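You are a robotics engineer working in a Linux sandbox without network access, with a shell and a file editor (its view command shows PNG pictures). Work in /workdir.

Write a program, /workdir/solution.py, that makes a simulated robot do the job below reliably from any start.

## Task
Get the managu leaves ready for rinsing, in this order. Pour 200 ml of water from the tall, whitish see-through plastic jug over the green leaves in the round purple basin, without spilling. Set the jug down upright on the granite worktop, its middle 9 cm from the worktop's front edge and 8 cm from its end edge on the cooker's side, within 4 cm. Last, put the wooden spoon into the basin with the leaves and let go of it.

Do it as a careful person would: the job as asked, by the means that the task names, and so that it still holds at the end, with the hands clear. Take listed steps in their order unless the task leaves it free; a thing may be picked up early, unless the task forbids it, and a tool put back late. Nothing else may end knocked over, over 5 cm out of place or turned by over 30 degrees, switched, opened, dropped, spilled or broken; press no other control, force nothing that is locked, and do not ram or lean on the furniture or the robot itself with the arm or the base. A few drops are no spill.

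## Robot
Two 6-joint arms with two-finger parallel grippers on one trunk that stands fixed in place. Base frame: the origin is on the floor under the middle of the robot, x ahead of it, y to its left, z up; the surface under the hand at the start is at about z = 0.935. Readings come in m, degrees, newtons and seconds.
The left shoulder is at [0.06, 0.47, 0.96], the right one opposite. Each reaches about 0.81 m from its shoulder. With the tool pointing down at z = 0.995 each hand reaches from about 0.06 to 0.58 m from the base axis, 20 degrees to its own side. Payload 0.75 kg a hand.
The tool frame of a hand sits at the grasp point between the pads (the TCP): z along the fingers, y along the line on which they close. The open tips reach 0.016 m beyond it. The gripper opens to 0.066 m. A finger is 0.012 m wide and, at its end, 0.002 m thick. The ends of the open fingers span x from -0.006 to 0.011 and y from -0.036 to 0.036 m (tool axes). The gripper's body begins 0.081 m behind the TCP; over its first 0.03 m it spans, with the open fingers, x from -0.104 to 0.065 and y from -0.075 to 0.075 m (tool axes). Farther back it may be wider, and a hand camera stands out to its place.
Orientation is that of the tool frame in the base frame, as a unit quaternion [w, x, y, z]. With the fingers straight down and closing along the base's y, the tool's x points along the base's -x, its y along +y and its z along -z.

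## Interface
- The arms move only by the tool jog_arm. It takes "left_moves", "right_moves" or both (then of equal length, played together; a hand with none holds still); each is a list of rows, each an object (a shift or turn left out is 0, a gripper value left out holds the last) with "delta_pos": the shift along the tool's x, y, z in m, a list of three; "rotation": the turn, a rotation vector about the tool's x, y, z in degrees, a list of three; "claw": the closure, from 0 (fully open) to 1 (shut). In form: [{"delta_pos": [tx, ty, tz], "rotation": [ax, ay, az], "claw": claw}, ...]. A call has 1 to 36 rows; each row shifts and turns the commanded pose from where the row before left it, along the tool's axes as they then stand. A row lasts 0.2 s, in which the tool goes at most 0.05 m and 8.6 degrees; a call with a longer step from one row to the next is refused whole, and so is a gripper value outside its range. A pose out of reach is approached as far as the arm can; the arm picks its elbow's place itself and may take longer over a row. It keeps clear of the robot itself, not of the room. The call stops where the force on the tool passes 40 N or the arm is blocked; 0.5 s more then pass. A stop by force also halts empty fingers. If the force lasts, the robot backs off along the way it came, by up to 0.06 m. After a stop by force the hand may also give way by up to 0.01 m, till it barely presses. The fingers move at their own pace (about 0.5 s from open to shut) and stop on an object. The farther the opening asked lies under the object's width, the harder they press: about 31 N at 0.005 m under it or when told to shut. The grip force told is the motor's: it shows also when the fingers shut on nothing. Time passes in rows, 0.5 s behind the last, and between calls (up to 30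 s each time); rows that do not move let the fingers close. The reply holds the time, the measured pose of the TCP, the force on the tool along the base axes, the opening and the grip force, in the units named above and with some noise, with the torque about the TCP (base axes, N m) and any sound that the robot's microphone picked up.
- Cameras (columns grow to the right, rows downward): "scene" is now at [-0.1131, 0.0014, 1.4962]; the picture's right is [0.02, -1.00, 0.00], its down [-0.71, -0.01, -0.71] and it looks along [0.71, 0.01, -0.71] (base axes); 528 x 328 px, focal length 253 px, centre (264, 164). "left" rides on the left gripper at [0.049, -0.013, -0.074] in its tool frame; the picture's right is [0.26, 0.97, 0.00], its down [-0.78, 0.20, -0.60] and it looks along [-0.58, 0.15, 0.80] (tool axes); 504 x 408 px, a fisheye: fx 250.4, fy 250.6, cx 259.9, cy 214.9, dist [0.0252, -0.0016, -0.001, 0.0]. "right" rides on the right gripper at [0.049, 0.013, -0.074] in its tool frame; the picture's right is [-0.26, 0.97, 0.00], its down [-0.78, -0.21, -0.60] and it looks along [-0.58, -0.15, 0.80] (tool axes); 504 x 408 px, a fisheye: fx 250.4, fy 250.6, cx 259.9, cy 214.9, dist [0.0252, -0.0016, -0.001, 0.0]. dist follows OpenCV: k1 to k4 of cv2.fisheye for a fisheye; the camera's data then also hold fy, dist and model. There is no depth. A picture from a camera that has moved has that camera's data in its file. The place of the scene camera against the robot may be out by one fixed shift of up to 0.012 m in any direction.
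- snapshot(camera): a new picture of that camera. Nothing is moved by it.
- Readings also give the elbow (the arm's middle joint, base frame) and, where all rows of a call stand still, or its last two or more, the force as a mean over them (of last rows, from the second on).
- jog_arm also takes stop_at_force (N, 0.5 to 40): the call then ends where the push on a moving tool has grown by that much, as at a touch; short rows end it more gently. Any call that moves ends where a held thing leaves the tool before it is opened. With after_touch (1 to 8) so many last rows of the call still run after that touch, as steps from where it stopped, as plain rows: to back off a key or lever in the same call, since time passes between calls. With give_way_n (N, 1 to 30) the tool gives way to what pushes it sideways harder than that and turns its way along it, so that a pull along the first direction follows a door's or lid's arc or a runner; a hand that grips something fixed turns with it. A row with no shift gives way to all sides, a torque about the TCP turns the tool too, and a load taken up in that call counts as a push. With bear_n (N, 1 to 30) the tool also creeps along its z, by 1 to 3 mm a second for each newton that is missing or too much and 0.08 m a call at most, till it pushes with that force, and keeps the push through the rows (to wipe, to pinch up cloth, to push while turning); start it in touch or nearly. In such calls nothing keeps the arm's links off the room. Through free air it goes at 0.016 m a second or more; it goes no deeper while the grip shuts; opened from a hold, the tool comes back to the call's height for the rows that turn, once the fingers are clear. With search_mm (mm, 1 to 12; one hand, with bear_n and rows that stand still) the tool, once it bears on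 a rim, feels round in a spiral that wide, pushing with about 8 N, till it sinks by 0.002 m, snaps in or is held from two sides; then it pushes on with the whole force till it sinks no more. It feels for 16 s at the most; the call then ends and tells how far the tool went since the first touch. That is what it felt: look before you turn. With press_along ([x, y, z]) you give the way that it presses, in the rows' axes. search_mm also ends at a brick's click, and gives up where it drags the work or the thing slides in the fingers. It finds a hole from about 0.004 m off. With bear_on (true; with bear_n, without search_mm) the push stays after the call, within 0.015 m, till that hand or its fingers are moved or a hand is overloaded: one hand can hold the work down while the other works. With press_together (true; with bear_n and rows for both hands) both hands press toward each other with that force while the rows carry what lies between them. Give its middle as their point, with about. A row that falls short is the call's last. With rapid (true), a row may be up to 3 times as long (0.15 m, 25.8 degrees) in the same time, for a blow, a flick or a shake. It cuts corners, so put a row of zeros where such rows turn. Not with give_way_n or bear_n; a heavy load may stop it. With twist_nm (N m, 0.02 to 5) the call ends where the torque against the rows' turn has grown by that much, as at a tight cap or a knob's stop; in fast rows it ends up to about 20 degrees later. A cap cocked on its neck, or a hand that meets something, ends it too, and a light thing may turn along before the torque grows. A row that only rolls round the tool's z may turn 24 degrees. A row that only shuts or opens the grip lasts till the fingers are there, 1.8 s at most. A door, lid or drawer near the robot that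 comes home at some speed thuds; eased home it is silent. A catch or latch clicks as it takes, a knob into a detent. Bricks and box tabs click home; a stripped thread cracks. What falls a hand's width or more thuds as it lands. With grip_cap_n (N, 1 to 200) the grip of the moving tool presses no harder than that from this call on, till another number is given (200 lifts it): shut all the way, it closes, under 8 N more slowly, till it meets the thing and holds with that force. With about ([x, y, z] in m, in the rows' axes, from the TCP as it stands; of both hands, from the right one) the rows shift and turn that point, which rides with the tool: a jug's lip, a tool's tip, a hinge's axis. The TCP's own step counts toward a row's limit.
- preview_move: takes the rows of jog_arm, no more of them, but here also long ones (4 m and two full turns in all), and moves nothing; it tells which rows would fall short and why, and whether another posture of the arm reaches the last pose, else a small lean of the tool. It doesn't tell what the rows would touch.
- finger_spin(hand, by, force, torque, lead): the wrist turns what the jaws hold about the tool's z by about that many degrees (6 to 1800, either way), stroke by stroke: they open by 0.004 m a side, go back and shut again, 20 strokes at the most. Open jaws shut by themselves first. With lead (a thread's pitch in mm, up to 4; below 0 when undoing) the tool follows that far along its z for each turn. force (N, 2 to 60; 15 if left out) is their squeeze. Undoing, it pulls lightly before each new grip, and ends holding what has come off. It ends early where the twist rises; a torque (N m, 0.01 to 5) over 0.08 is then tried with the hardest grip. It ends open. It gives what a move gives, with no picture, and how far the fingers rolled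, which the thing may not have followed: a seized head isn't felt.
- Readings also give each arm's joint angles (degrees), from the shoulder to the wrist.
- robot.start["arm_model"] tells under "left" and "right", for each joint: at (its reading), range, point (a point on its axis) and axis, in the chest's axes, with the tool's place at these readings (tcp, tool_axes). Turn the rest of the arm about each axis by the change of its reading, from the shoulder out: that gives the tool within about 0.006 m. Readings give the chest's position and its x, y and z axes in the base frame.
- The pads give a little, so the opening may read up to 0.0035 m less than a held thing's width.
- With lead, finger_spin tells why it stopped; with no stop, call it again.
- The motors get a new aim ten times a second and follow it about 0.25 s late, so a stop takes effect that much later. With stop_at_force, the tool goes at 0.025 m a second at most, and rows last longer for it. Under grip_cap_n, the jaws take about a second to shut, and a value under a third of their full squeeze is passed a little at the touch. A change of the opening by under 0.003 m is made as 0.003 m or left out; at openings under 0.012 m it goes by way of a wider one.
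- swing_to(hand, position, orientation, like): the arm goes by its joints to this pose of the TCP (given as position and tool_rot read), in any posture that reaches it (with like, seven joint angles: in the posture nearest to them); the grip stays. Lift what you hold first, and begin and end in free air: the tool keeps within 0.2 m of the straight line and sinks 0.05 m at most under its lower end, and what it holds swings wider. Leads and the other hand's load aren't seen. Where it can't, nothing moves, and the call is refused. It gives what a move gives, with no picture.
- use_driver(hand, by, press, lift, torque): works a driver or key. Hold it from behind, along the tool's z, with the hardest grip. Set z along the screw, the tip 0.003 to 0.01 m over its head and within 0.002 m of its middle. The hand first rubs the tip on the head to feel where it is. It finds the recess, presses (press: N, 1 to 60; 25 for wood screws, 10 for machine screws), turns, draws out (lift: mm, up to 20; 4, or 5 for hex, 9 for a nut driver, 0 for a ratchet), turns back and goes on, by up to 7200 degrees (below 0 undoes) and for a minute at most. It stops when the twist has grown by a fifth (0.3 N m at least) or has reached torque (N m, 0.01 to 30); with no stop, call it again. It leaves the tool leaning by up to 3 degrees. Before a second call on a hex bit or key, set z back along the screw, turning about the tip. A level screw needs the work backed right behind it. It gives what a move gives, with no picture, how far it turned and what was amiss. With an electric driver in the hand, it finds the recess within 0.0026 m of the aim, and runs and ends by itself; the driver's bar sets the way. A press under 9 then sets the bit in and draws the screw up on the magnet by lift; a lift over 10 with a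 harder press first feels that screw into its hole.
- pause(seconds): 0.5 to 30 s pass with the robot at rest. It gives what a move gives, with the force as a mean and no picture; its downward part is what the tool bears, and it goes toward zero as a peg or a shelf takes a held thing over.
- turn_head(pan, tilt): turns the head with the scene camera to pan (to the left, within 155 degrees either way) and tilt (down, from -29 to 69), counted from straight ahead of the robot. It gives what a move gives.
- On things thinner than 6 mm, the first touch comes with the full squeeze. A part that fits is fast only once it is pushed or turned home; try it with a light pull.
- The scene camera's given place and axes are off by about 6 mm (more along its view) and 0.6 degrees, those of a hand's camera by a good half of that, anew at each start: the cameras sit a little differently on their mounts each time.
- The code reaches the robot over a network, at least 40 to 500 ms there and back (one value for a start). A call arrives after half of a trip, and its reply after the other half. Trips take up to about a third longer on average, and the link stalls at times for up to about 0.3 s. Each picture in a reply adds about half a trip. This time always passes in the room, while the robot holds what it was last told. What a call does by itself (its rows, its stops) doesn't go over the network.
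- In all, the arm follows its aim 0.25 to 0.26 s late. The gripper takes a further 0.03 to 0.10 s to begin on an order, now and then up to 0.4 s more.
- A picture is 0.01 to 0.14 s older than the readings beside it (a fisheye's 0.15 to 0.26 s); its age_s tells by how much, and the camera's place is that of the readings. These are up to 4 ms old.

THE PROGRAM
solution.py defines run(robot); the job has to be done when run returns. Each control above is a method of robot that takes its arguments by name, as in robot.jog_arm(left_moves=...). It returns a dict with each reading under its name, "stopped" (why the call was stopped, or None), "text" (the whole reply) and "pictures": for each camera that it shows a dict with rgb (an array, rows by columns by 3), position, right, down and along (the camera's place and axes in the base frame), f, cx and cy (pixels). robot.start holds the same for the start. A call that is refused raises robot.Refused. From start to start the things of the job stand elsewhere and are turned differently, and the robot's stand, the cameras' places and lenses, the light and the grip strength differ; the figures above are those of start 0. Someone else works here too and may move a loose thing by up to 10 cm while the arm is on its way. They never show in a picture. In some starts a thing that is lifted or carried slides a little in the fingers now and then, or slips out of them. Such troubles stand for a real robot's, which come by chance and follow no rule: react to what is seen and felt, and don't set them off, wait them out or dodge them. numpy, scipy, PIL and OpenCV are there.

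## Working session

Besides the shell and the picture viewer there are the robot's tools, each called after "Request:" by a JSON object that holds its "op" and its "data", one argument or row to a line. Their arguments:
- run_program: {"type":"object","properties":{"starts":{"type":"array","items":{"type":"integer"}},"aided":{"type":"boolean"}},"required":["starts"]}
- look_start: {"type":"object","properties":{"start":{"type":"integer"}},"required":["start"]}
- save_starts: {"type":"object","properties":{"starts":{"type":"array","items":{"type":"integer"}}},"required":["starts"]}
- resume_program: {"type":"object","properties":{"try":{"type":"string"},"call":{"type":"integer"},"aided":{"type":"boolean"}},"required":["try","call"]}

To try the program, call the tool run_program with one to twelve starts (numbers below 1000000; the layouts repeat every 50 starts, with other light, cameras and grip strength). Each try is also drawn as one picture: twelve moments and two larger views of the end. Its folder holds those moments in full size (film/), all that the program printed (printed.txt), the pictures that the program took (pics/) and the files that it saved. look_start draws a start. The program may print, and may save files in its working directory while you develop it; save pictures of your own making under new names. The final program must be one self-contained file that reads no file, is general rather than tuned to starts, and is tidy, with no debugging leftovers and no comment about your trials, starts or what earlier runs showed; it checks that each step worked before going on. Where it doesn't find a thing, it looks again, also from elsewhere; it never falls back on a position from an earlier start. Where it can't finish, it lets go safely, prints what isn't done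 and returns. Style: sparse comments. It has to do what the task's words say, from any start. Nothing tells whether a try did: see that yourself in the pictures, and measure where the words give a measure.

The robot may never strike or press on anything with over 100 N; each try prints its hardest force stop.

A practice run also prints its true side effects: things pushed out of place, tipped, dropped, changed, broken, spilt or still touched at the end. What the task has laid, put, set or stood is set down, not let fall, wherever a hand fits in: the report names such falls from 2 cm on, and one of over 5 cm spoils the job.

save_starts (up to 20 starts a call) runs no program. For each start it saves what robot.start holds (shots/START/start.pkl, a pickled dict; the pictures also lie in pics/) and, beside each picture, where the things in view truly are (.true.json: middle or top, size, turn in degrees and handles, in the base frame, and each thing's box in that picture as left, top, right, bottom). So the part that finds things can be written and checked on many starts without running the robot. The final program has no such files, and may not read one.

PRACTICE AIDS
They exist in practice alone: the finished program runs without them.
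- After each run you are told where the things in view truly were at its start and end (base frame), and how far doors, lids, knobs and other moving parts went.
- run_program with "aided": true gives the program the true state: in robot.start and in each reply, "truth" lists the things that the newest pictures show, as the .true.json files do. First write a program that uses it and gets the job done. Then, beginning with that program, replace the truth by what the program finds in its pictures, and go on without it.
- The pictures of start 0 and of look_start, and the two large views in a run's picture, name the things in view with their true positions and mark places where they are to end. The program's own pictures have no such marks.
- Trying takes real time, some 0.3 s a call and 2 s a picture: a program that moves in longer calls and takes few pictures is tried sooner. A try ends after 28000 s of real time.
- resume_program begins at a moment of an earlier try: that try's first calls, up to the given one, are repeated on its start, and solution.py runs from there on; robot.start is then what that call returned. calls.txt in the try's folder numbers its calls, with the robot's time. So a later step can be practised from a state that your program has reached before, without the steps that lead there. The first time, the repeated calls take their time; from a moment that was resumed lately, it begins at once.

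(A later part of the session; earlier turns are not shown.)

```bash
cd /workdir && wc -l src/* && cat src/g_job.py
```

```text
  242 src/a_geom.py
  120 src/b_calib.py
  282 src/c_jug.py
  190 src/d_find.py
  284 src/e_arm.py
  218 src/f_plan.py
  540 src/g_job.py
 1876 total


# ---------------------------------------------------------------- the job

WATER = 200.0
GOAL = np.array([0.09, -0.08, 0.0])
LEANS = (0, 8, 16)
SPOON_EYES = (0.01, 0.08, 0.15, 0.22), (0.24, 0.3)
ATTEMPTS = 8


def eyes_round(middle, radii, heights, bearings=range(0, 360, 30)):
    radius, height, bearing = grid(radii, heights, bearings).T
    return middle + ring(radius, height, bearing)


def apart(a, b):
    return np.linalg.norm((a - b)[:2])


def tipped(jug, point, angle):
    """The jug tipped further by this angle about one of its points."""
    hinge = pose(apply(jug, point), rz(azimuth(jug[:3, 2])))
    return hinge @ pose(np.zeros(3), ry(angle)) @ inv(hinge) @ jug


class Job:
    """The left hand handles the jug while the right one watches; the right one handles the spoon."""

    def __init__(self, robot):
        self.robot, self.room = robot, Room()
        self.left, self.right = Arm(robot, "left", self.room), Arm(robot, "right", self.room)
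        self.left.partner, self.right.partner = self.right, self.left
        self.scene_error = np.zeros(3)
        self.jug_grip = self.spoon_grip = None
        self.full, self.poured = None, 0.0
        self.jug_fixed = self.at_jug = self.at_spoon = self.spoon_laid = False

    # ---- looking

    def scene(self, find, what):
        """What find makes of the scene camera's picture; the head is turned until it makes something of it."""
        for head in (None, (18, 48), (-18, 48), (0, 34), (0, 45)):
            if head:
                self.robot.turn_head(pan=head[0], tilt=head[1])
            found = find(View(self.robot.snapshot(camera="scene")["pictures"]["scene"]))
            if found is not None:
                return found
        raise Trouble(f"{what} is not in sight")

    def search_jug(self):
        """The jug's rough place, from the scene camera or else from the left hand."""
        left, middle = self.left, self.room.corner + [0.18, -0.1, 0]
        left.travel(left.home)
        try:
            return self.scene(spot_jug, "the jug")
        except Trouble:
            for _ in range(4):
                place = spot_jug(*left.survey(middle, eyes_round(middle, (0.05, 0.15, 0.25), (0.34, 0.42)), 1))
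                if place is not None:
                    return place
            raise

    def see_basin(self, view=None):
        """Note where the basin is, and tell how far it has moved; a hand's picture corrects the scene camera."""
        room = self.room
        seen = self.scene(find_basin, "the basin")
        close = view and find_basin(view)
        if close is not None and apart(close, seen) < 0.05:
            self.scene_error = seen - close
        before, room.basin = room.basin, seen - self.scene_error
        return apart(before, room.basin)

    def check_basin(self):
        before = self.room.basin
        if self.see_basin() > 0.015:
            raise Trouble("the basin was moved")
        self.room.basin = before

    def look_round(self):
        """Rough places of the things from the scene camera, then both hands' calibration and the exact places."""
        def find(view):
            found = find_basin(view), spot_jug(view), find_corner(grainy(view), 0.1)
            return None if any(thing is None for thing in found) else found

        right, room = self.right, self.room
        room.basin, place, room.corner = self.scene(find, "the basin, the jug or the worktop's edge")
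        room.jug, room.jug_doubt = pose(place), 0.03
        beside = np.array([room.corner[0] + 0.16, room.basin[1] - 0.24, TOP])
        right.survey(beside, eyes_round(beside, (0.05, 0.15), (0.24, 0.32)), 5 - len(right.calibration.views))
        self.fix_on_jug(max(6 - len(self.left.calibration.views), 3))
        self.measure_corner()

    def measure_corner(self):
        left, room = self.left, self.room
        for looks in range(5):
            corner = find_corner(bare_worktop(left.calibration.views[-10:], 10), 0.45)
            if corner is not None and abs(corner[0] - room.corner[0]) < 0.06:
                before, room.corner = room.corner, corner
                if looks and apart(before, corner) < 0.015:
                    return
            left.survey(room.corner, eyes_round(room.corner, (0.02, 0.08), (0.33, 0.37)), 1)
        raise Trouble("the worktop's corner is not in sight")

    def measure_jug(self, count=3):
        """The left camera measures the standing jug."""
        left, room = self.left, self.room
        views = []
        for _ in range(6):
            place, room.jug_doubt = room.jug[:3, 3], 0.08
            views += left.survey(place + 0.12 * UP, eyes_round(place, (0.08, 0.16, 0.24), (0.32, 0.37, 0.42)), count)
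            jug, count = find_jug(views, place)
            room.jug = pose(self.search_jug()) if jug is None else jug
            if count == 0:
                room.jug_doubt = 0.0
                return
        raise Trouble("the jug does not stand in sight")

    def fix_on_jug(self, count=3):
        """Measure the jug, with the right camera set to watch it and made to agree on its place."""
        room = self.room
        for _ in range(3):
            self.watch_jug(room.jug)
            watched = room.jug[:3, 3]
            self.measure_jug(count)
            if apart(watched, room.jug[:3, 3]) < 0.05:
                break
        self.right.calibration.align(self.see_standing(0.025), room.jug[:3, 3])
        self.jug_fixed = True

    def watch_jug(self, jug):
        eyes = eyes_round(jug[:3, 3], (0.32, 0.38, 0.44), (0.28, 0.34, 0.4), range(-140, -69, 10))
        self.right.watch(apply(jug, JUG_POINTS[::3] * [1.3, 1.3, 1.15]), eyes)

    def see_standing(self, off):
        """Where the right camera sees the standing jug, which may be about so far off its known place."""
        view = self.right.look()
        shifts = np.concatenate([[np.zeros(3)], ring(off, 0, np.arange(0, 360, 60.0))])
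        jug, share = max((refit_standing(view, T) for T in shifted(self.room.jug, shifts)), key=lambda fit: fit[1])
        if share < 0.62:
            raise self.right.unseen("the jug at its known place")
        return jug[:3, 3]

    def check_jug(self):
        if apart(self.see_standing(0.01), self.room.jug[:3, 3]) > 0.007:
            raise Trouble("the jug was moved")

    @property
    def held(self):
        return self.left.tool @ inv(self.jug_grip)

    def note_held(self, jug):
        self.jug_grip, self.room.jug = inv(jug) @ self.left.tool, jug

    def see_held(self):
        """Note how the jug now sits in the hand; tells whether it was seen."""
        self.check_hold()
        jug, share = find_held(self.right.look(), self.held)
        if share > 0.62:
            self.note_held(jug)
        return share > 0.62

    def check_hold(self):
        if not 0.007 < self.left.opening < 0.026:
            raise Trouble("the jug's handle is not between the fingers")

    # ---- taking the jug

    def goal(self):
        goal = self.room.corner + GOAL
        return goal + unit(goal - self.room.basin) * np.clip(0.225 - apart(goal, self.room.basin), 0, 0.02)

    def goal_poses(self):
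        """The jug at its goal, turned in many ways."""
        return pose(self.goal(), rz(np.arange(-200.0, 0.0, 10.0))) @ pose(-JUG_MIDDLE)

    def rate_grips(self):
        """A function that tells, for standing jugs, the ease of the whole job with each grip; and the best it can be."""
        left, room = self.left, self.room
        grips = [handle_grip(lean) for lean in LEANS]
        onward = [taking_ease(left, room, self.goal_poses(), grip).max() for grip in grips]
        if self.poured < WATER - 10:
            onward = np.minimum(onward, [plan_pour(left, room, grip)[0] for grip in grips])

        def rate(jugs):
            ease = np.array([np.minimum(taking_ease(left, room, jugs, grip), limit) for grip, limit in zip(grips, onward)])
            wrist_turns_over = np.array([left.calibration.readings(jugs @ grip)[:, 3] > 0 for grip in grips])
            return ease * np.where(wrist_turns_over, np.array([[0.65], [0.85], [1]]), np.array([[0.9], [1], [0.9]]))

        return rate, max(onward)

    def close_in(self, take, opening, stand_off):
        """Bring the left hand to this grip on the standing jug, and shut it."""
        left = self.left
        left.grip(opening)
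        left.travel(left.calibration.readings(backed(take, stand_off)), check=self.check_jug)
        left.settle(backed(take, stand_off), 0.003)
        self.at_jug, self.jug_fixed = True, False
        left.move(backed(take, 0.038), step=0.012)
        left.settle(backed(take, 0.038))
        self.check_jug()
        left.move(take, step=0.01)
        left.settle(take, 0.002, 2)
        left.grip(0)

    def leave_jug(self):
        left = self.left
        left.grip(0.034)
        self.jug_grip = None
        for _ in range(2):
            left.move(backed(left.tool, 0.04), step=0.012)
        self.at_jug = False
        left.grip(FULL_OPENING)

    def turn_jug(self, rate):
        """Take the jug by its rim and stand it so that its handle can be taken."""
        left, room = self.left, self.room
        here, goal = room.jug[:3, 3] * [1, 1, 0] + TOP * UP, self.goal()
        places = np.array([here, (here + goal) / 2, goal, goal + [0.06, 0, 0], goal + [0.12, 0, 0]])
        places = places[np.all((places - room.corner)[:, :2] * [1, -1] > 0.062, 1)]
        ease, grip, path = plan_turn(left, room, places, lambda jugs: rate(jugs).max(0))
        if ease < 0.1:
            raise Trouble("the jug cannot be turned to the hand")
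        self.close_in(room.jug @ grip, RIM_OPENING, 0.06)
        grip = inv(room.jug) @ left.tool
        left.move(path[0] @ grip, step=0.006)
        try:
            left.move(*(path[1:] @ grip), step=0.012, turn=4)
        finally:
            room.jug = left.tool @ inv(grip)
            left.move(shifted(left.tool, (TOP - 0.002 - room.jug[2, 3]) * UP), step=0.005, rest=2)
            room.jug[2, 3] = TOP
        self.leave_jug()

    def take_jug(self):
        """Hold the jug by its handle, a little above the worktop."""
        left, room = self.left, self.room
        for turns in range(3):
            if not self.jug_fixed:
                self.fix_on_jug()
            self.see_basin(self.right.look())
            rate, top = self.rate_grips()
            ease = rate(room.jug[None])[:, 0]
            if ease.max() > (0.5, 0.25, -99)[turns] * top:
                break
            self.turn_jug(rate)
        if ease.max() < 0.05:
            raise Trouble("the jug's handle is out of reach")
        self.close_in(room.jug @ handle_grip(LEANS[np.argmax(ease)]), HANDLE_OPENING, STAND_OFF)
        self.check_hold()
        self.jug_grip = inv(room.jug) @ left.tool
        left.move(shifted(left.tool, (HOVER + 0.015) * UP), step=0.006, rest=3)
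        if not self.see_held():
            raise self.right.unseen("the jug in the hand")

    def carry(self, ends):
        ease, path = plan_carry(self.left, self.room, self.held, ends, self.jug_grip)
        if ease < 0.05:
            raise Trouble("there is no free way for the jug")
        self.left.move(*(path[1:] @ self.jug_grip), step=0.012, turn=3, rest=2)
        self.room.jug = self.held
        return path[-1]

    # ---- pouring

    def tip(self, spot, bearing, to, **pace):
        """Tip the jug along its way, from the tilt that it has to this one."""
        now = tilt_of(self.held)
        tilts = np.linspace(now, to, 2 + int(abs(to - now) / 5))[1:]
        self.left.move(*(pouring(spot, bearing, tilts) @ self.jug_grip), **pace)

    def tip_back(self):
        """End the flow by raising the spout."""
        def ease(jugs):
            return min(left.ease(jugs @ self.jug_grip, room.gap_without_jug, 0.02), jug_ease(room, jugs) / 2)

        left, room = self.left, self.room
        angles = np.linspace(0, min(50 - tilt_of(self.held), 0), 7)[1:]
        pivots = np.linspace(0.8 * LIP, JUG_FOOT * heading(0), 4)
        way = max((np.array([tipped(self.held, pivot, angle) for angle in angles]) for pivot in pivots), key=ease)
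        left.move(*(way @ self.jug_grip), step=0.015, turn=3, rest=5)
        self.room.jug = self.held

    def watch_mouth(self, jugs, bearing):
        """Bring the right camera to where it will look into the jug at these poses, from near if it can."""
        def watch(radii, heights):
            eyes = eyes_round(apply(jugs[0], LIP), radii, heights, bearing + np.arange(-16, 17, 8))
            self.right.watch(mouth, eyes, self.left.body(self.left.calibration.readings(jugs @ self.jug_grip)))

        mouth = apply(jugs, rim_points(np.arange(0, 360, 20.0))).reshape(-1, 3)
        try:
            watch((0.14, 0.17, 0.2), (0.16, 0.19))
        except Trouble:
            watch((0.23, 0.26, 0.3), (0.18, 0.21))

    def see_water(self, volumes):
        """The millilitres in the tilted jug."""
        self.check_hold()
        for _ in range(5):
            view = self.right.look()
            jug, volume, share = read_water(view, find_held(view, self.held)[0], volumes[volumes > 0])
            if share > 0.58:
                self.note_held(jug)
                return volume
            self.robot.pause(seconds=1)
        raise self.right.unseen("the water in the jug")

    def gauge_water(self, spot, bearing):
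        """Tip the jug nearly as far as it keeps its water, and tell how much that is."""
        readings, volumes, tilt = [], np.arange(10, 650, 12), 65
        for _ in range(8):
            self.tip(spot, bearing, tilt, step=0.008, turn=1.5, rest=8)
            self.check_basin()
            volume = self.see_water(volumes)
            if tilt_of(self.held) > 62:
                readings.append(volume)
                volumes = volume + np.arange(-60, 61, 10)
            if len(readings) >= 4 and np.ptp(readings[-4:]) < 30:
                return np.mean(readings[-4:])
            onset = tilt_to_keep(volume)
            tilt = max(min((tilt_of(self.held) + onset) / 2, onset - 2), 65)
        raise Trouble("the water in the jug cannot be measured")

    def pour(self):
        left, room = self.left, self.room
        if self.jug_grip is None:
            self.take_jug()
        self.see_basin()
        ease, spot, bearing = plan_pour(left, room, self.jug_grip)
        if ease < 0.05:
            raise Trouble("the basin is out of reach")
        self.watch_mouth(pouring(spot, bearing, np.array([65.0, 75.0, 85.0])), bearing)
        self.carry(pouring(spot, bearing, np.array([tilt_of(self.held) * (tilt_of(self.held) > 20)])))
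        for tilt in (20, 38, 52):
            if tilt > tilt_of(self.held):
                self.check_basin()
                self.tip(spot, bearing, tilt, step=0.012, turn=2.5, rest=4)
                self.see_held()
        volume = gauged = self.gauge_water(spot, bearing)
        self.full = self.full or volume
        for _ in range(30):
            self.poured = self.full - volume
            if self.poured > WATER - 3:
                return self.tip_back()
            if tilt_of(self.held) > LAST_TILT:
                break
            self.check_basin()
            brim = volume if volume < gauged - 25 else max(capacity(self.held) - 15, volume)
            turn = tilt_to_keep(volume - min(0.6 * (WATER - self.poured) + 2, 45)) - tilt_to_keep(brim)
            left.move(tipped(self.held, LIP, np.clip(turn, 0.15, 2.5)) @ self.jug_grip, step=0.004, turn=0.4, rest=18)
            volume = self.see_water(volume + np.arange(-100, 21, 10))
            if self.full - volume > WATER - 30:
                volume = (volume + self.see_water(volume + np.arange(-40, 31, 10))) / 2
        raise Trouble("no more water comes out of the jug")

    # ---- setting the jug down

    def set_jug_down(self):
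        left, room = self.left, self.room
        self.see_basin()
        goals = self.goal_poses()
        ease = taking_ease(left, room, goals, self.jug_grip)
        goal = shifted(self.carry(shifted(goals[ease > min(0.8, ease.max() - 0.1)], HOVER * UP)), -HOVER * UP)
        self.watch_jug(goal)
        for height in (0.016, 0.01, -0.001):
            if not self.see_held():
                raise self.right.unseen("the jug in the hand")
            goal[:3, :3] = rz(azimuth(self.held[:3, 0]))
            left.move(shifted(goal, height * UP) @ self.jug_grip, step=0.004, turn=1, rest=3)
        self.see_held()
        if self.held[2, 3] > TOP + 0.008:
            left.move(shifted(left.tool, (TOP - self.held[2, 3]) * UP), step=0.004, rest=3)
        room.jug = goal
        self.leave_jug()

    def jug_in_place(self):
        self.measure_jug()
        return apart(apply(self.room.jug, JUG_MIDDLE), self.goal()) < 0.02

    def place_jug(self):
        if self.jug_grip is None and not self.jug_in_place():
            self.take_jug()
        if self.jug_grip is not None:
            self.set_jug_down()
        if not self.jug_in_place():
            raise Trouble("the jug does not stand at its place")
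        self.left.travel(self.left.home)

    # ---- the spoon

    def measure_spoon(self):
        right, room = self.right, self.room
        places = [[0.04, -0.21, 0], [0, 0, 0], [0.1, -0.3, 0], [-0.05, -0.15, 0]][int(self.spoon_in_basin()):]
        right.grip(FULL_OPENING)
        right.watch(room.basin + ring(BASIN_RIM, BASIN_HEIGHT, np.arange(0, 360, 30.0)),
                    eyes_round(room.basin, (0.2, 0.28), (0.3, 0.36)))
        self.see_basin(right.look(calibrate=True))
        views = right.calibration.views
        for place in room.basin + places:
            right.survey(place, eyes_round(place, *SPOON_EYES), 2)
            spoon = find_spoon(views[-3:], room.corner)
            if spoon is not None:
                right.watch(apply(spoon, SPOON_POINTS), eyes_round(spoon[:3, 3], *SPOON_EYES))
                right.look(calibrate=True)
                spoon = find_spoon(views[-4:], room.corner)
            if spoon is not None:
                room.spoon = spoon
                return room.map_free(views[-10:])
        raise Trouble("the spoon is not in sight")

    def low_clearance(self, q):
        def gap(points):
            return np.min([self.room.low_hand_gap(points), points[..., 2] - TOP, cloud_gap(points, spoon)], 0)

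        spoon = apply(self.room.spoon, SPOON_POINTS)
        return self.right.clearance(q, gap, SPOON_OPENING)

    def holds_spoon(self):
        return 0.005 < self.right.opening < 0.02

    def take_spoon(self, grip):
        right, room = self.right, self.room
        right.grip(SPOON_OPENING)
        right.travel(right.calibration.readings(backed(room.spoon @ grip, 0.055)), self.low_clearance)
        self.at_spoon = True
        for before in (0.05, 0.022):
            right.settle(backed(room.spoon @ grip, before), 0.002)
            view = right.look()
            spoon = fit_spoon([view], room.corner, room.spoon, [0.015, 0.004, 0, 0, 0, 1.5], grip[:3, 3])
            if not shows_spoon(view, room.corner, spoon) or apart(spoon[:3, 3], room.spoon[:3, 3]) > 0.025:
                raise Trouble("the spoon is not where it was")
            room.spoon = spoon
        take, self.spoon_laid = room.spoon @ grip, False
        if lies_flat(room.spoon):
            right.move(shifted(take, (0.006 + SPOON_OPENING / 2 * abs(take[2, 1])) * UP), step=0.005)
            right.press_down([{}] * 7 + [claw(0.02)] * 6 + [claw(0.014)] * 6 + [claw(0)] * 4, 3)
        else:
            right.settle(backed(take, -np.clip(backed(take, -0.016)[2, 3] - TOP, 0, 0.008)), 0.002)
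            right.grip(0)
        self.spoon_grip = grip if lies_flat(room.spoon) else inv(room.spoon) @ right.tool
        right.settle(shifted(take, LIFT), 0.008)
        if not self.holds_spoon():
            raise Trouble("the fingers missed the spoon")

    def lay_spoon(self, spoon):
        right, room = self.right, self.room
        ease, path = plan_spoon_way(right, room, right.tool @ inv(self.spoon_grip), shifted(spoon, LIFT), self.spoon_grip)
        if ease < 0:
            raise Trouble("there is no free way for the spoon")
        right.follow(path, step=0.018, turn=5)
        right.settle(shifted(spoon, 0.02 * UP) @ self.spoon_grip, 0.003)
        self.check_basin()
        right.move(shifted(spoon, (-0.001 if lies_flat(spoon) else 0.005) * UP) @ self.spoon_grip, step=0.005, rest=3)
        if not self.holds_spoon():
            raise Trouble("the spoon slipped out of the fingers")
        room.spoon, self.spoon_laid = spoon, True
        self.leave_spoon()

    def leave_spoon(self):
        right = self.right
        right.grip(0.026)
        self.spoon_grip = None
        right.settle(backed(right.tool, 0.05), 0.015)
        self.at_spoon = False
        right.travel(right.home, self.low_clearance)

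    def spoon_in_basin(self):
        self.see_basin()
        return self.scene(lambda view: wood_in_basin(view, self.room.basin), "the basin") > 8e-4

    def put_spoon_in(self):
        right, room = self.right, self.room
        for _ in range(4):
            better = None
            if self.spoon_grip is None:
                right.travel(right.home)
                if self.spoon_laid and self.spoon_in_basin():
                    return
                self.measure_spoon()
                if room.in_basin(room.spoon):
                    print("The spoon slipped out of the fingers and fell the last part of its way into the basin.")
                    return right.travel(right.home)
                grip, better = plan_spoon(right, room)
                if grip is None:
                    raise Trouble("the spoon is out of reach")
                self.take_spoon(grip)
            self.see_basin()
            ease, spoons = laying_ease(right, room, self.spoon_grip[None])
            self.lay_spoon(better if better is not None else spoons[0] if ease[0] > 0.03 else room.spoon)
        raise Trouble("the spoon does not stay in the basin")

    # ---- when a step fails

    def recover(self):
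        """End any flow, and draw back a hand that holds nothing."""
        if self.jug_grip is not None:
            self.left.grip(0)
            if 0.007 < self.left.opening < 0.026:
                self.tip_back()
            else:
                self.room.jug = pose(self.held[:3, 3] * [1, 1, 0] + TOP * UP)
                self.leave_jug()
        elif self.at_jug:
            self.leave_jug()
        self.jug_fixed = False
        if self.spoon_grip is not None:
            self.right.grip(0)
        if self.at_spoon and (self.spoon_grip is None or not self.holds_spoon()):
            self.leave_spoon()

    def let_go(self):
        """Put down what is still held."""
        if self.jug_grip is not None:
            self.set_jug_down()
        if self.spoon_grip is not None:
            self.lay_spoon(self.room.spoon)


def run(robot):
    job = Job(robot)

    def attempt(step, times):
        for _ in range(times):
            try:
                step()
                return True
            except (Trouble, robot.Refused, ValueError) as trouble:
                print(f"Setback: {trouble}.")
                if step != job.recover:
                    attempt(job.recover, 2)
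        return False

    steps = [(job.look_round, "find the things"), (job.pour, "pour 200 ml of water over the leaves"),
             (job.place_jug, "set the jug down at its place"), (job.put_spoon_in, "put the spoon into the basin")]
    for k, (step, _) in enumerate(steps):
        if not attempt(step, ATTEMPTS):
            attempt(job.let_go, 3)
            print(f"Not done: {'; '.join(name for _, name in steps[k:])}. About {job.poured:.0f} ml were poured.")
            return
    print(f"Done: about {job.poured:.0f} ml poured, the jug at its place, the spoon in the basin.")
```

```bash
cd /workdir && cat src/e_arm.py
```

```text
# ---------------------------------------------------------------- keeping clear

FULL_OPENING = 0.066
FINGER = np.array([[0.016, -0.005, 0.006, 0.003], [-0.008, -0.009, 0.01, 0.014],
                   [-0.032, -0.016, 0.017, 0.034], [-0.062, -0.022, 0.022, 0.04]])
HAND = np.concatenate([grid([-0.035, 0, 0.035], np.linspace(-0.075, 0.075, 7), [-0.081, -0.11]),
                       grid([0.045, 0.068], [-0.03, 0, 0.03], [-0.062, -0.1]),
                       grid([-0.075, -0.105, -0.13], [-0.028, 0, 0.028], [-0.09, -0.125, -0.16]),
                       grid([-0.045, 0, 0.045], [-0.045, 0, 0.045], [-0.14, -0.19, -0.24])])


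def claw(opening):
    return {"claw": 1 - opening / FULL_OPENING}


def finger_points(opening, side):
    return np.array([[x, side * (opening / 2 + y), z] for z, *xs, thick in FINGER for x in xs for y in (0, thick)])


def hand_points(opening):
    """Points on the fingers, then on the rest of the hand."""
    return np.concatenate([finger_points(opening, 1), finger_points(opening, -1), HAND])


def ring_gap(points, middle, inner, outer, height):
    away = np.hypot(points[..., 0] - middle[0], points[..., 1] - middle[1])
    side, above = np.maximum(inner - away, away - outer), points[..., 2] - TOP - height
    return np.where((side > 0) & (above > 0), np.hypot(side, above), np.maximum(side, above))


def without_specks(mask, area):
    _, labels, stats, _ = cv2.connectedComponentsWithStats(mask.astype(np.uint8), connectivity=4)
    return mask & (stats[labels, cv2.CC_STAT_AREA] > area)


def cloud_gap(points, cloud):
    return cKDTree(cloud.reshape(-1, 3)).query(points, distance_upper_bound=0.12)[0] - 0.025


class Room:
    """Where the things of the job are, and how far points are from them and from the other things."""

    LOW_CLUTTER, BACK_CLUTTER, TALL_CLUTTER = 0.085, 0.16, 0.26
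    JUG_PARTS = [(0, 0.063), (0.06, 0.02), (-0.075, 0.015), (-0.1, 0.015)]

    def __init__(self):
        self.corner = self.basin = self.jug = self.spoon = self.free = None
        self.jug_doubt = 0.0

    def basin_gap(self, points):
        return ring_gap(points, self.basin, -1, BASIN_RIM, BASIN_HEIGHT)

    def wall_gap(self, points):
        """To the basin's flaring wall, from either side."""
        x, y, z = np.moveaxis(points - self.basin, -1, 0)
        out, flare, height = np.hypot(x, y) - BASIN_FOOT, BASIN_RIM - BASIN_FOOT - 0.008, BASIN_HEIGHT - 0.008
        share = np.clip((out * flare + z * height) / (flare ** 2 + height ** 2), 0, 1)
        return np.hypot(out - share * flare, z - share * height) - 0.009

    def in_basin(self, spoon):
        return np.linalg.norm((spoon[:3, 3] - self.basin)[:2]) < 0.085 and spoon[2, 3] < TOP + BASIN_HEIGHT - 0.01

    def jug_gap(self, points):
        points = apply(inv(self.jug), points) + TOP * UP
        parts = [(0, 0.115 + self.jug_doubt)] if self.jug_doubt else self.JUG_PARTS
        return np.min([ring_gap(points, (x, 0), -1, r, JUG_HEIGHT) for x, r in parts], 0)

    def kitchen_gap(self, points):
        """To the wall, and to what stands along the back and at the far end of the worktop."""
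        x, y, z = np.moveaxis(points - self.corner, -1, 0)
        back = np.maximum(np.maximum(0.32 - x, y + 0.22), z - self.BACK_CLUTTER)
        far = np.maximum(np.maximum(0.25 - x, y + 0.86), z - self.TALL_CLUTTER)
        return np.minimum(np.minimum(back, far), 0.55 - x)

    def gap(self, points):
        """For a hand on its way."""
        gap = np.minimum(self.kitchen_gap(points), points[..., 2] - TOP - self.LOW_CLUTTER)
        return np.min([gap, self.basin_gap(points), self.jug_gap(points)], 0)

    def gap_without_jug(self, points):
        gap = np.minimum(self.kitchen_gap(points), points[..., 2] - TOP - 0.06)
        return np.minimum(gap, self.basin_gap(points))

    def map_free(self, views):
        """Note how far each place on the worktop is from where something other than the spoon may stand."""
        places = grid(PLAN_X, PLAN_Y, [TOP]).reshape(len(PLAN_X), len(PLAN_Y), 3)
        free = np.all(np.abs(apply(inv(self.spoon), places)) < [SPOON_LENGTH / 2 + 0.015, 0.035, 0.02], -1)
        free |= bare_worktop(views)
        free |= (places[..., 0] < self.corner[0] + 0.02) | (self.basin_gap(places) < 0.03)
        free = cv2.morphologyEx(np.uint8(~without_specks(~free, 120)), cv2.MORPH_OPEN, np.ones((13, 13), np.uint8))
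        self.free = cv2.distanceTransform(np.uint8(without_specks(free > 0, 2000)), cv2.DIST_L2, 5) * PLAN_STEP

    def low_gap(self, points):
        """For the spoon and the fingers, which may go down to the bare worktop and into the basin."""
        cells = np.nan_to_num((points[..., :2] - [PLAN_X[0], PLAN_Y[0]]) / PLAN_STEP)
        free = self.free[tuple(np.moveaxis(np.clip(cells, 0, np.array(self.free.shape) - 1).astype(int), -1, 0))]
        above = np.minimum(points[..., 2] - TOP - self.LOW_CLUTTER, self.kitchen_gap(points))
        leaves = ring_gap(points, self.basin, -1, BASIN_FOOT, LEAVES_HEIGHT - 0.02)
        return np.min([np.maximum(above, free - 0.006), self.wall_gap(points), leaves, self.jug_gap(points)], 0)

    def low_hand_gap(self, points):
        """For the points of an arm, of which only the fingers may go into the basin."""
        gap, fingers = self.low_gap(points), 8 * len(FINGER)
        gap[..., :fingers] *= 2
        gap[..., fingers:] = np.minimum(gap, self.basin_gap(points))[..., fingers:]
        return gap


# ---------------------------------------------------------------- an arm

class Arm:
    def __init__(self, robot, side, room):
        self.robot, self.side, self.room, self.partner = robot, side, room, None
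        self.note(robot.start)
        self.home, self.poor_eyes = self.q, []
        self.calibration = Calibration(side, self.told, View(robot.start["pictures"][side]).told)

    def note(self, reply):
        w, *xyz = reply[self.side + "_tool_rot"]
        self.told = pose(reply[self.side + "_position"], Rotation.from_quat([*xyz, w]).as_matrix())
        self.q = inverse(self.side, self.told)
        self.opening = reply[self.side + "_opening"]
        return reply.get("stopped")

    @property
    def tool(self):
        return self.calibration.tool(self.q)

    def jog(self, rows, **options):
        return self.note(self.robot.jog_arm(**{self.side + "_moves": rows}, **options))

    def grip(self, opening):
        self.jog([claw(opening)] * 3)

    def follow(self, path, step=0.035, turn=7.0, rest=0):
        """Go along these joint readings."""
        path = np.concatenate([[self.q], path])
        if not np.abs(np.diff(path, axis=0)).max() < 90:
            raise Trouble(f"the {self.side} hand cannot reach that far")
        path = np.concatenate([np.linspace(path[:-1], path[1:], 4, endpoint=False, axis=1).reshape(-1, 6), path[-1:]])
        T = forward(self.side, path)
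        cost = np.max([np.linalg.norm(np.diff(T[:, :3, 3], axis=0), axis=1) / step,
                       np.linalg.norm(rotvec(T[1:, :3, :3] @ np.swapaxes(T[:-1, :3, :3], 1, 2)), axis=1) / turn,
                       np.abs(np.diff(path, axis=0)).max(1) / (2 * turn)], 0)
        way = np.concatenate([[0], np.cumsum(cost + 1e-9)])
        count = int(way[-1]) + 1 + 2 * (way[-1] > 2)
        speed = np.minimum(np.minimum(np.arange(1, count + 1), np.arange(count, 0, -1)), 3)
        marks = np.cumsum(speed) / speed.sum() * way[-1]
        poses = forward(self.side, np.stack([np.interp(marks, way, joint) for joint in path.T], -1))
        parts = np.array_split(np.arange(count), 1 + (count - 1) // (34 - rest))
        for part in parts:
            steps = inv(np.concatenate([[T[0] if part[0] == 0 else poses[part[0] - 1]], poses[part[:-1]]])) @ poses[part]
            rows = [{"delta_pos": S[:3, 3].tolist(), "rotation": rotvec(S[:3, :3]).tolist()} for S in steps]
            stopped = self.jog(rows + [{}] * rest * (part is parts[-1]))
            if stopped:
                raise Trouble(f"the {self.side} hand was stopped: {stopped}")
        if np.linalg.norm((self.told - T[-1])[:3, 3]) > 0.05:
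            raise Trouble(f"the {self.side} hand did not get to its place")

    def line(self, *poses):
        """Joint readings along straight lines from here through these poses."""
        return self.calibration.readings(np.concatenate([between(A, B) for A, B in zip((self.tool,) + poses, poses)]))

    def move(self, *poses, **pace):
        self.follow(self.line(*poses), **pace)

    def settle(self, T, near=0.0015, tries=3):
        """The joints are soft: go on asking for what is missing."""
        for _ in range(tries):
            error = inv(T) @ self.tool
            if np.linalg.norm(error[:3, 3]) < near and np.linalg.norm(rotvec(error[:3, :3])) < near * 600:
                break
            self.move(T, step=0.008, turn=2)

    def press_down(self, rows, force):
        self.jog(rows, bear_n=force, press_along=(-self.tool[2, :3]).tolist())

    def body(self, q, opening=FULL_OPENING):
        """Points on the hand and round the forearm."""
        _, elbow, wrist = links(self.side, q)
        forearm = [np.linspace(elbow, wrist, 6, axis=-2) + 0.045 * way for way in np.concatenate([np.eye(3), -np.eye(3)])]
        return np.concatenate([apply(self.calibration.tool(q), hand_points(opening))] + forearm, -2)

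    def free_air(self, points):
        return np.minimum(self.room.gap(points), cloud_gap(points, self.partner.body(self.partner.q)))

    def clearance(self, q, gap=None, opening=FULL_OPENING):
        """The least distance of the hand and the forearm from things, for each set of joint readings."""
        batches = np.array_split(q.reshape(-1, 6), 1 + q.size // 6000)
        return np.concatenate([(gap or self.free_air)(self.body(b, opening)).min(-1) for b in batches]).reshape(q.shape[:-1])

    def ease(self, poses, gap, opening=FULL_OPENING, ample=15):
        """For each path of tool poses, its room to the joints' ends and to things: 1 is ample, under 0 is none."""
        q = self.calibration.readings(poses)
        ease = np.array(joint_margin(q).min(-1) / ample - 2 * np.any(np.abs(np.diff(q, axis=-2)) > 90, (-1, -2)))
        ease[ease > 0] = np.minimum(ease[ease > 0], self.clearance(q[ease > 0], gap, opening).min(-1) / 0.025)
        return np.minimum(ease, 1)

    def route(self, goal, clearance=None, margin=0.03):
        """A way through free air to these joint readings, or None."""
        clearance = clearance or self.clearance
        need = min(margin, clearance(np.array([self.q, goal])).min() - 0.003)
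        chance = np.random.default_rng(0)
        t = np.linspace(0, 1, 13)[1:, None]
        for spread in (0, 0.25, 0.5, 1, 1.5, 2):
            count = 80 if spread else 1
            detour = spread * ([0, -12, -12, 0, 0, 0] + chance.normal(size=(count, 1, 6)) * [8, 8, 10, 12, 12, 0])
            vias = self.q + (chance.uniform(0, 0.3, (count, 2, 1)) * [[1], [-1]] + [[0], [1]]) * (goal - self.q)
            stops = np.concatenate([np.tile(self.q, (count, 1, 1)), vias + detour, np.tile(goal, (count, 1, 1))], 1)
            paths = (stops[:, :-1, None] + t * np.diff(stops, axis=1)[:, :, None]).reshape(count, -1, 6)
            paths = paths[joint_margin(paths).min(1) > min(3, joint_margin(self.q) - 1)]
            if len(paths):
                gaps = clearance(paths).min(1)
                if gaps.max() >= need:
                    return paths[np.argmax(np.minimum(gaps, 2 * margin))]

    def travel(self, goal, clearance=None, check=None, **pace):
        """Go through free air to these joint readings; check is called every few centimetres."""
        path = self.route(goal, clearance)
        if path is None:
            raise Trouble(f"there is no free way for the {self.side} hand")
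        length = np.cumsum(np.linalg.norm(np.diff(self.body(path), axis=0), axis=-1).max(1))
        halts = np.unique(np.searchsorted(length[:-1], np.arange(0.1, length[-1] - 0.03, 0.1)) + 1)
        for part in np.split(path, halts) if check else [path]:
            self.follow(part, **pace)
            if check:
                check()

    def hooded(self, view):
        """The view in its true place, without what the fingers hide."""
        tool = self.calibration.place(view).T @ inv(self.calibration.seat())
        view.hide([apply(tool, finger_points(self.opening, side)) for side in (1, -1)])
        return view

    def look(self, calibrate=False):
        view = self.hooded(View(self.robot.snapshot(camera=self.side)["pictures"][self.side]))
        if calibrate:
            self.calibration.add(view)
        return view

    def viewpoints(self, target, eyes, above=(12, 26)):
        """Joint readings that put the camera at one of the eyes, with the target above the fingers."""
        turns = np.array([rz(roll) @ rx(-angle) for roll in range(0, 360, 20) for angle in above])
        cameras = pose(eyes[:, None], frame(target - eyes, np.array([0.6, 0.8, 0]))[:, None] @ turns).reshape(-1, 4, 4)
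        q = self.calibration.readings(cameras @ inv(self.calibration.seat()))
        q = q[joint_margin(q) > 10]
        return q[self.clearance(q) > 0.04]

    def watch(self, points, eyes, avoid=None):
        """Go where the camera, at one of the eyes and rather a high one, has all these points in sight."""
        lens = self.hooded(View(self.robot.start["pictures"][self.side]))
        spare = cv2.distanceTransform(lens.seen, cv2.DIST_L2, 5)
        q = self.viewpoints(points.mean(0), eyes, (10, 20, 26, 32))
        if avoid is not None:
            q = q[cloud_gap(self.body(q), avoid).min(-1) > 0.02]
        cameras = self.calibration.tool(q) @ self.calibration.seat()
        sight = np.minimum(lens.sample(spare, lens.project(apply(lens.T @ inv(cameras), points))), 20)
        worth = sight.min(1) + 2 * sight.mean(1) + np.minimum(joint_margin(q), 20) / 2 - np.abs(q - self.q).sum(1) / 60
        worth -= 30 * sum(np.linalg.norm(cameras[:, :3, 3] - eye, axis=1) < 0.05 for eye in self.poor_eyes)
        self.visit(q[np.argsort(-worth - 60 * cameras[:, 2, 3])])

    def unseen(self, what):
        """The trouble of not seeing something; the next look is to be from elsewhere."""
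        self.poor_eyes.append((self.tool @ self.calibration.seat())[:3, 3])
        return Trouble(f"{what} is not seen")

    def visit(self, choices):
        """Go to the first of these joint readings to which there is a free way."""
        goal = next((q for q in choices[:10] if self.clearance(q) > 0.03 and self.route(q) is not None), None)
        if goal is None:
            raise Trouble(f"the {self.side} hand finds no place to look from")
        self.travel(goal, rest=3)

    def survey(self, target, eyes, count):
        """Pictures of the target with the wrist bent in ways as different as may be."""
        q, views = self.viewpoints(target, eyes), []
        for _ in range(count):
            used = np.array(self.calibration.joints + [self.home])
            fresh = np.linalg.norm((q[:, None] - used) * [2, 1, 1, 1, 1.3, 0.5], axis=-1).min(1)
            self.visit(q[np.argsort(np.abs(q - self.q).max(1) * 0.15 - np.minimum(fresh, 70))])
            views.append(self.look(calibrate=True))
        return views
```

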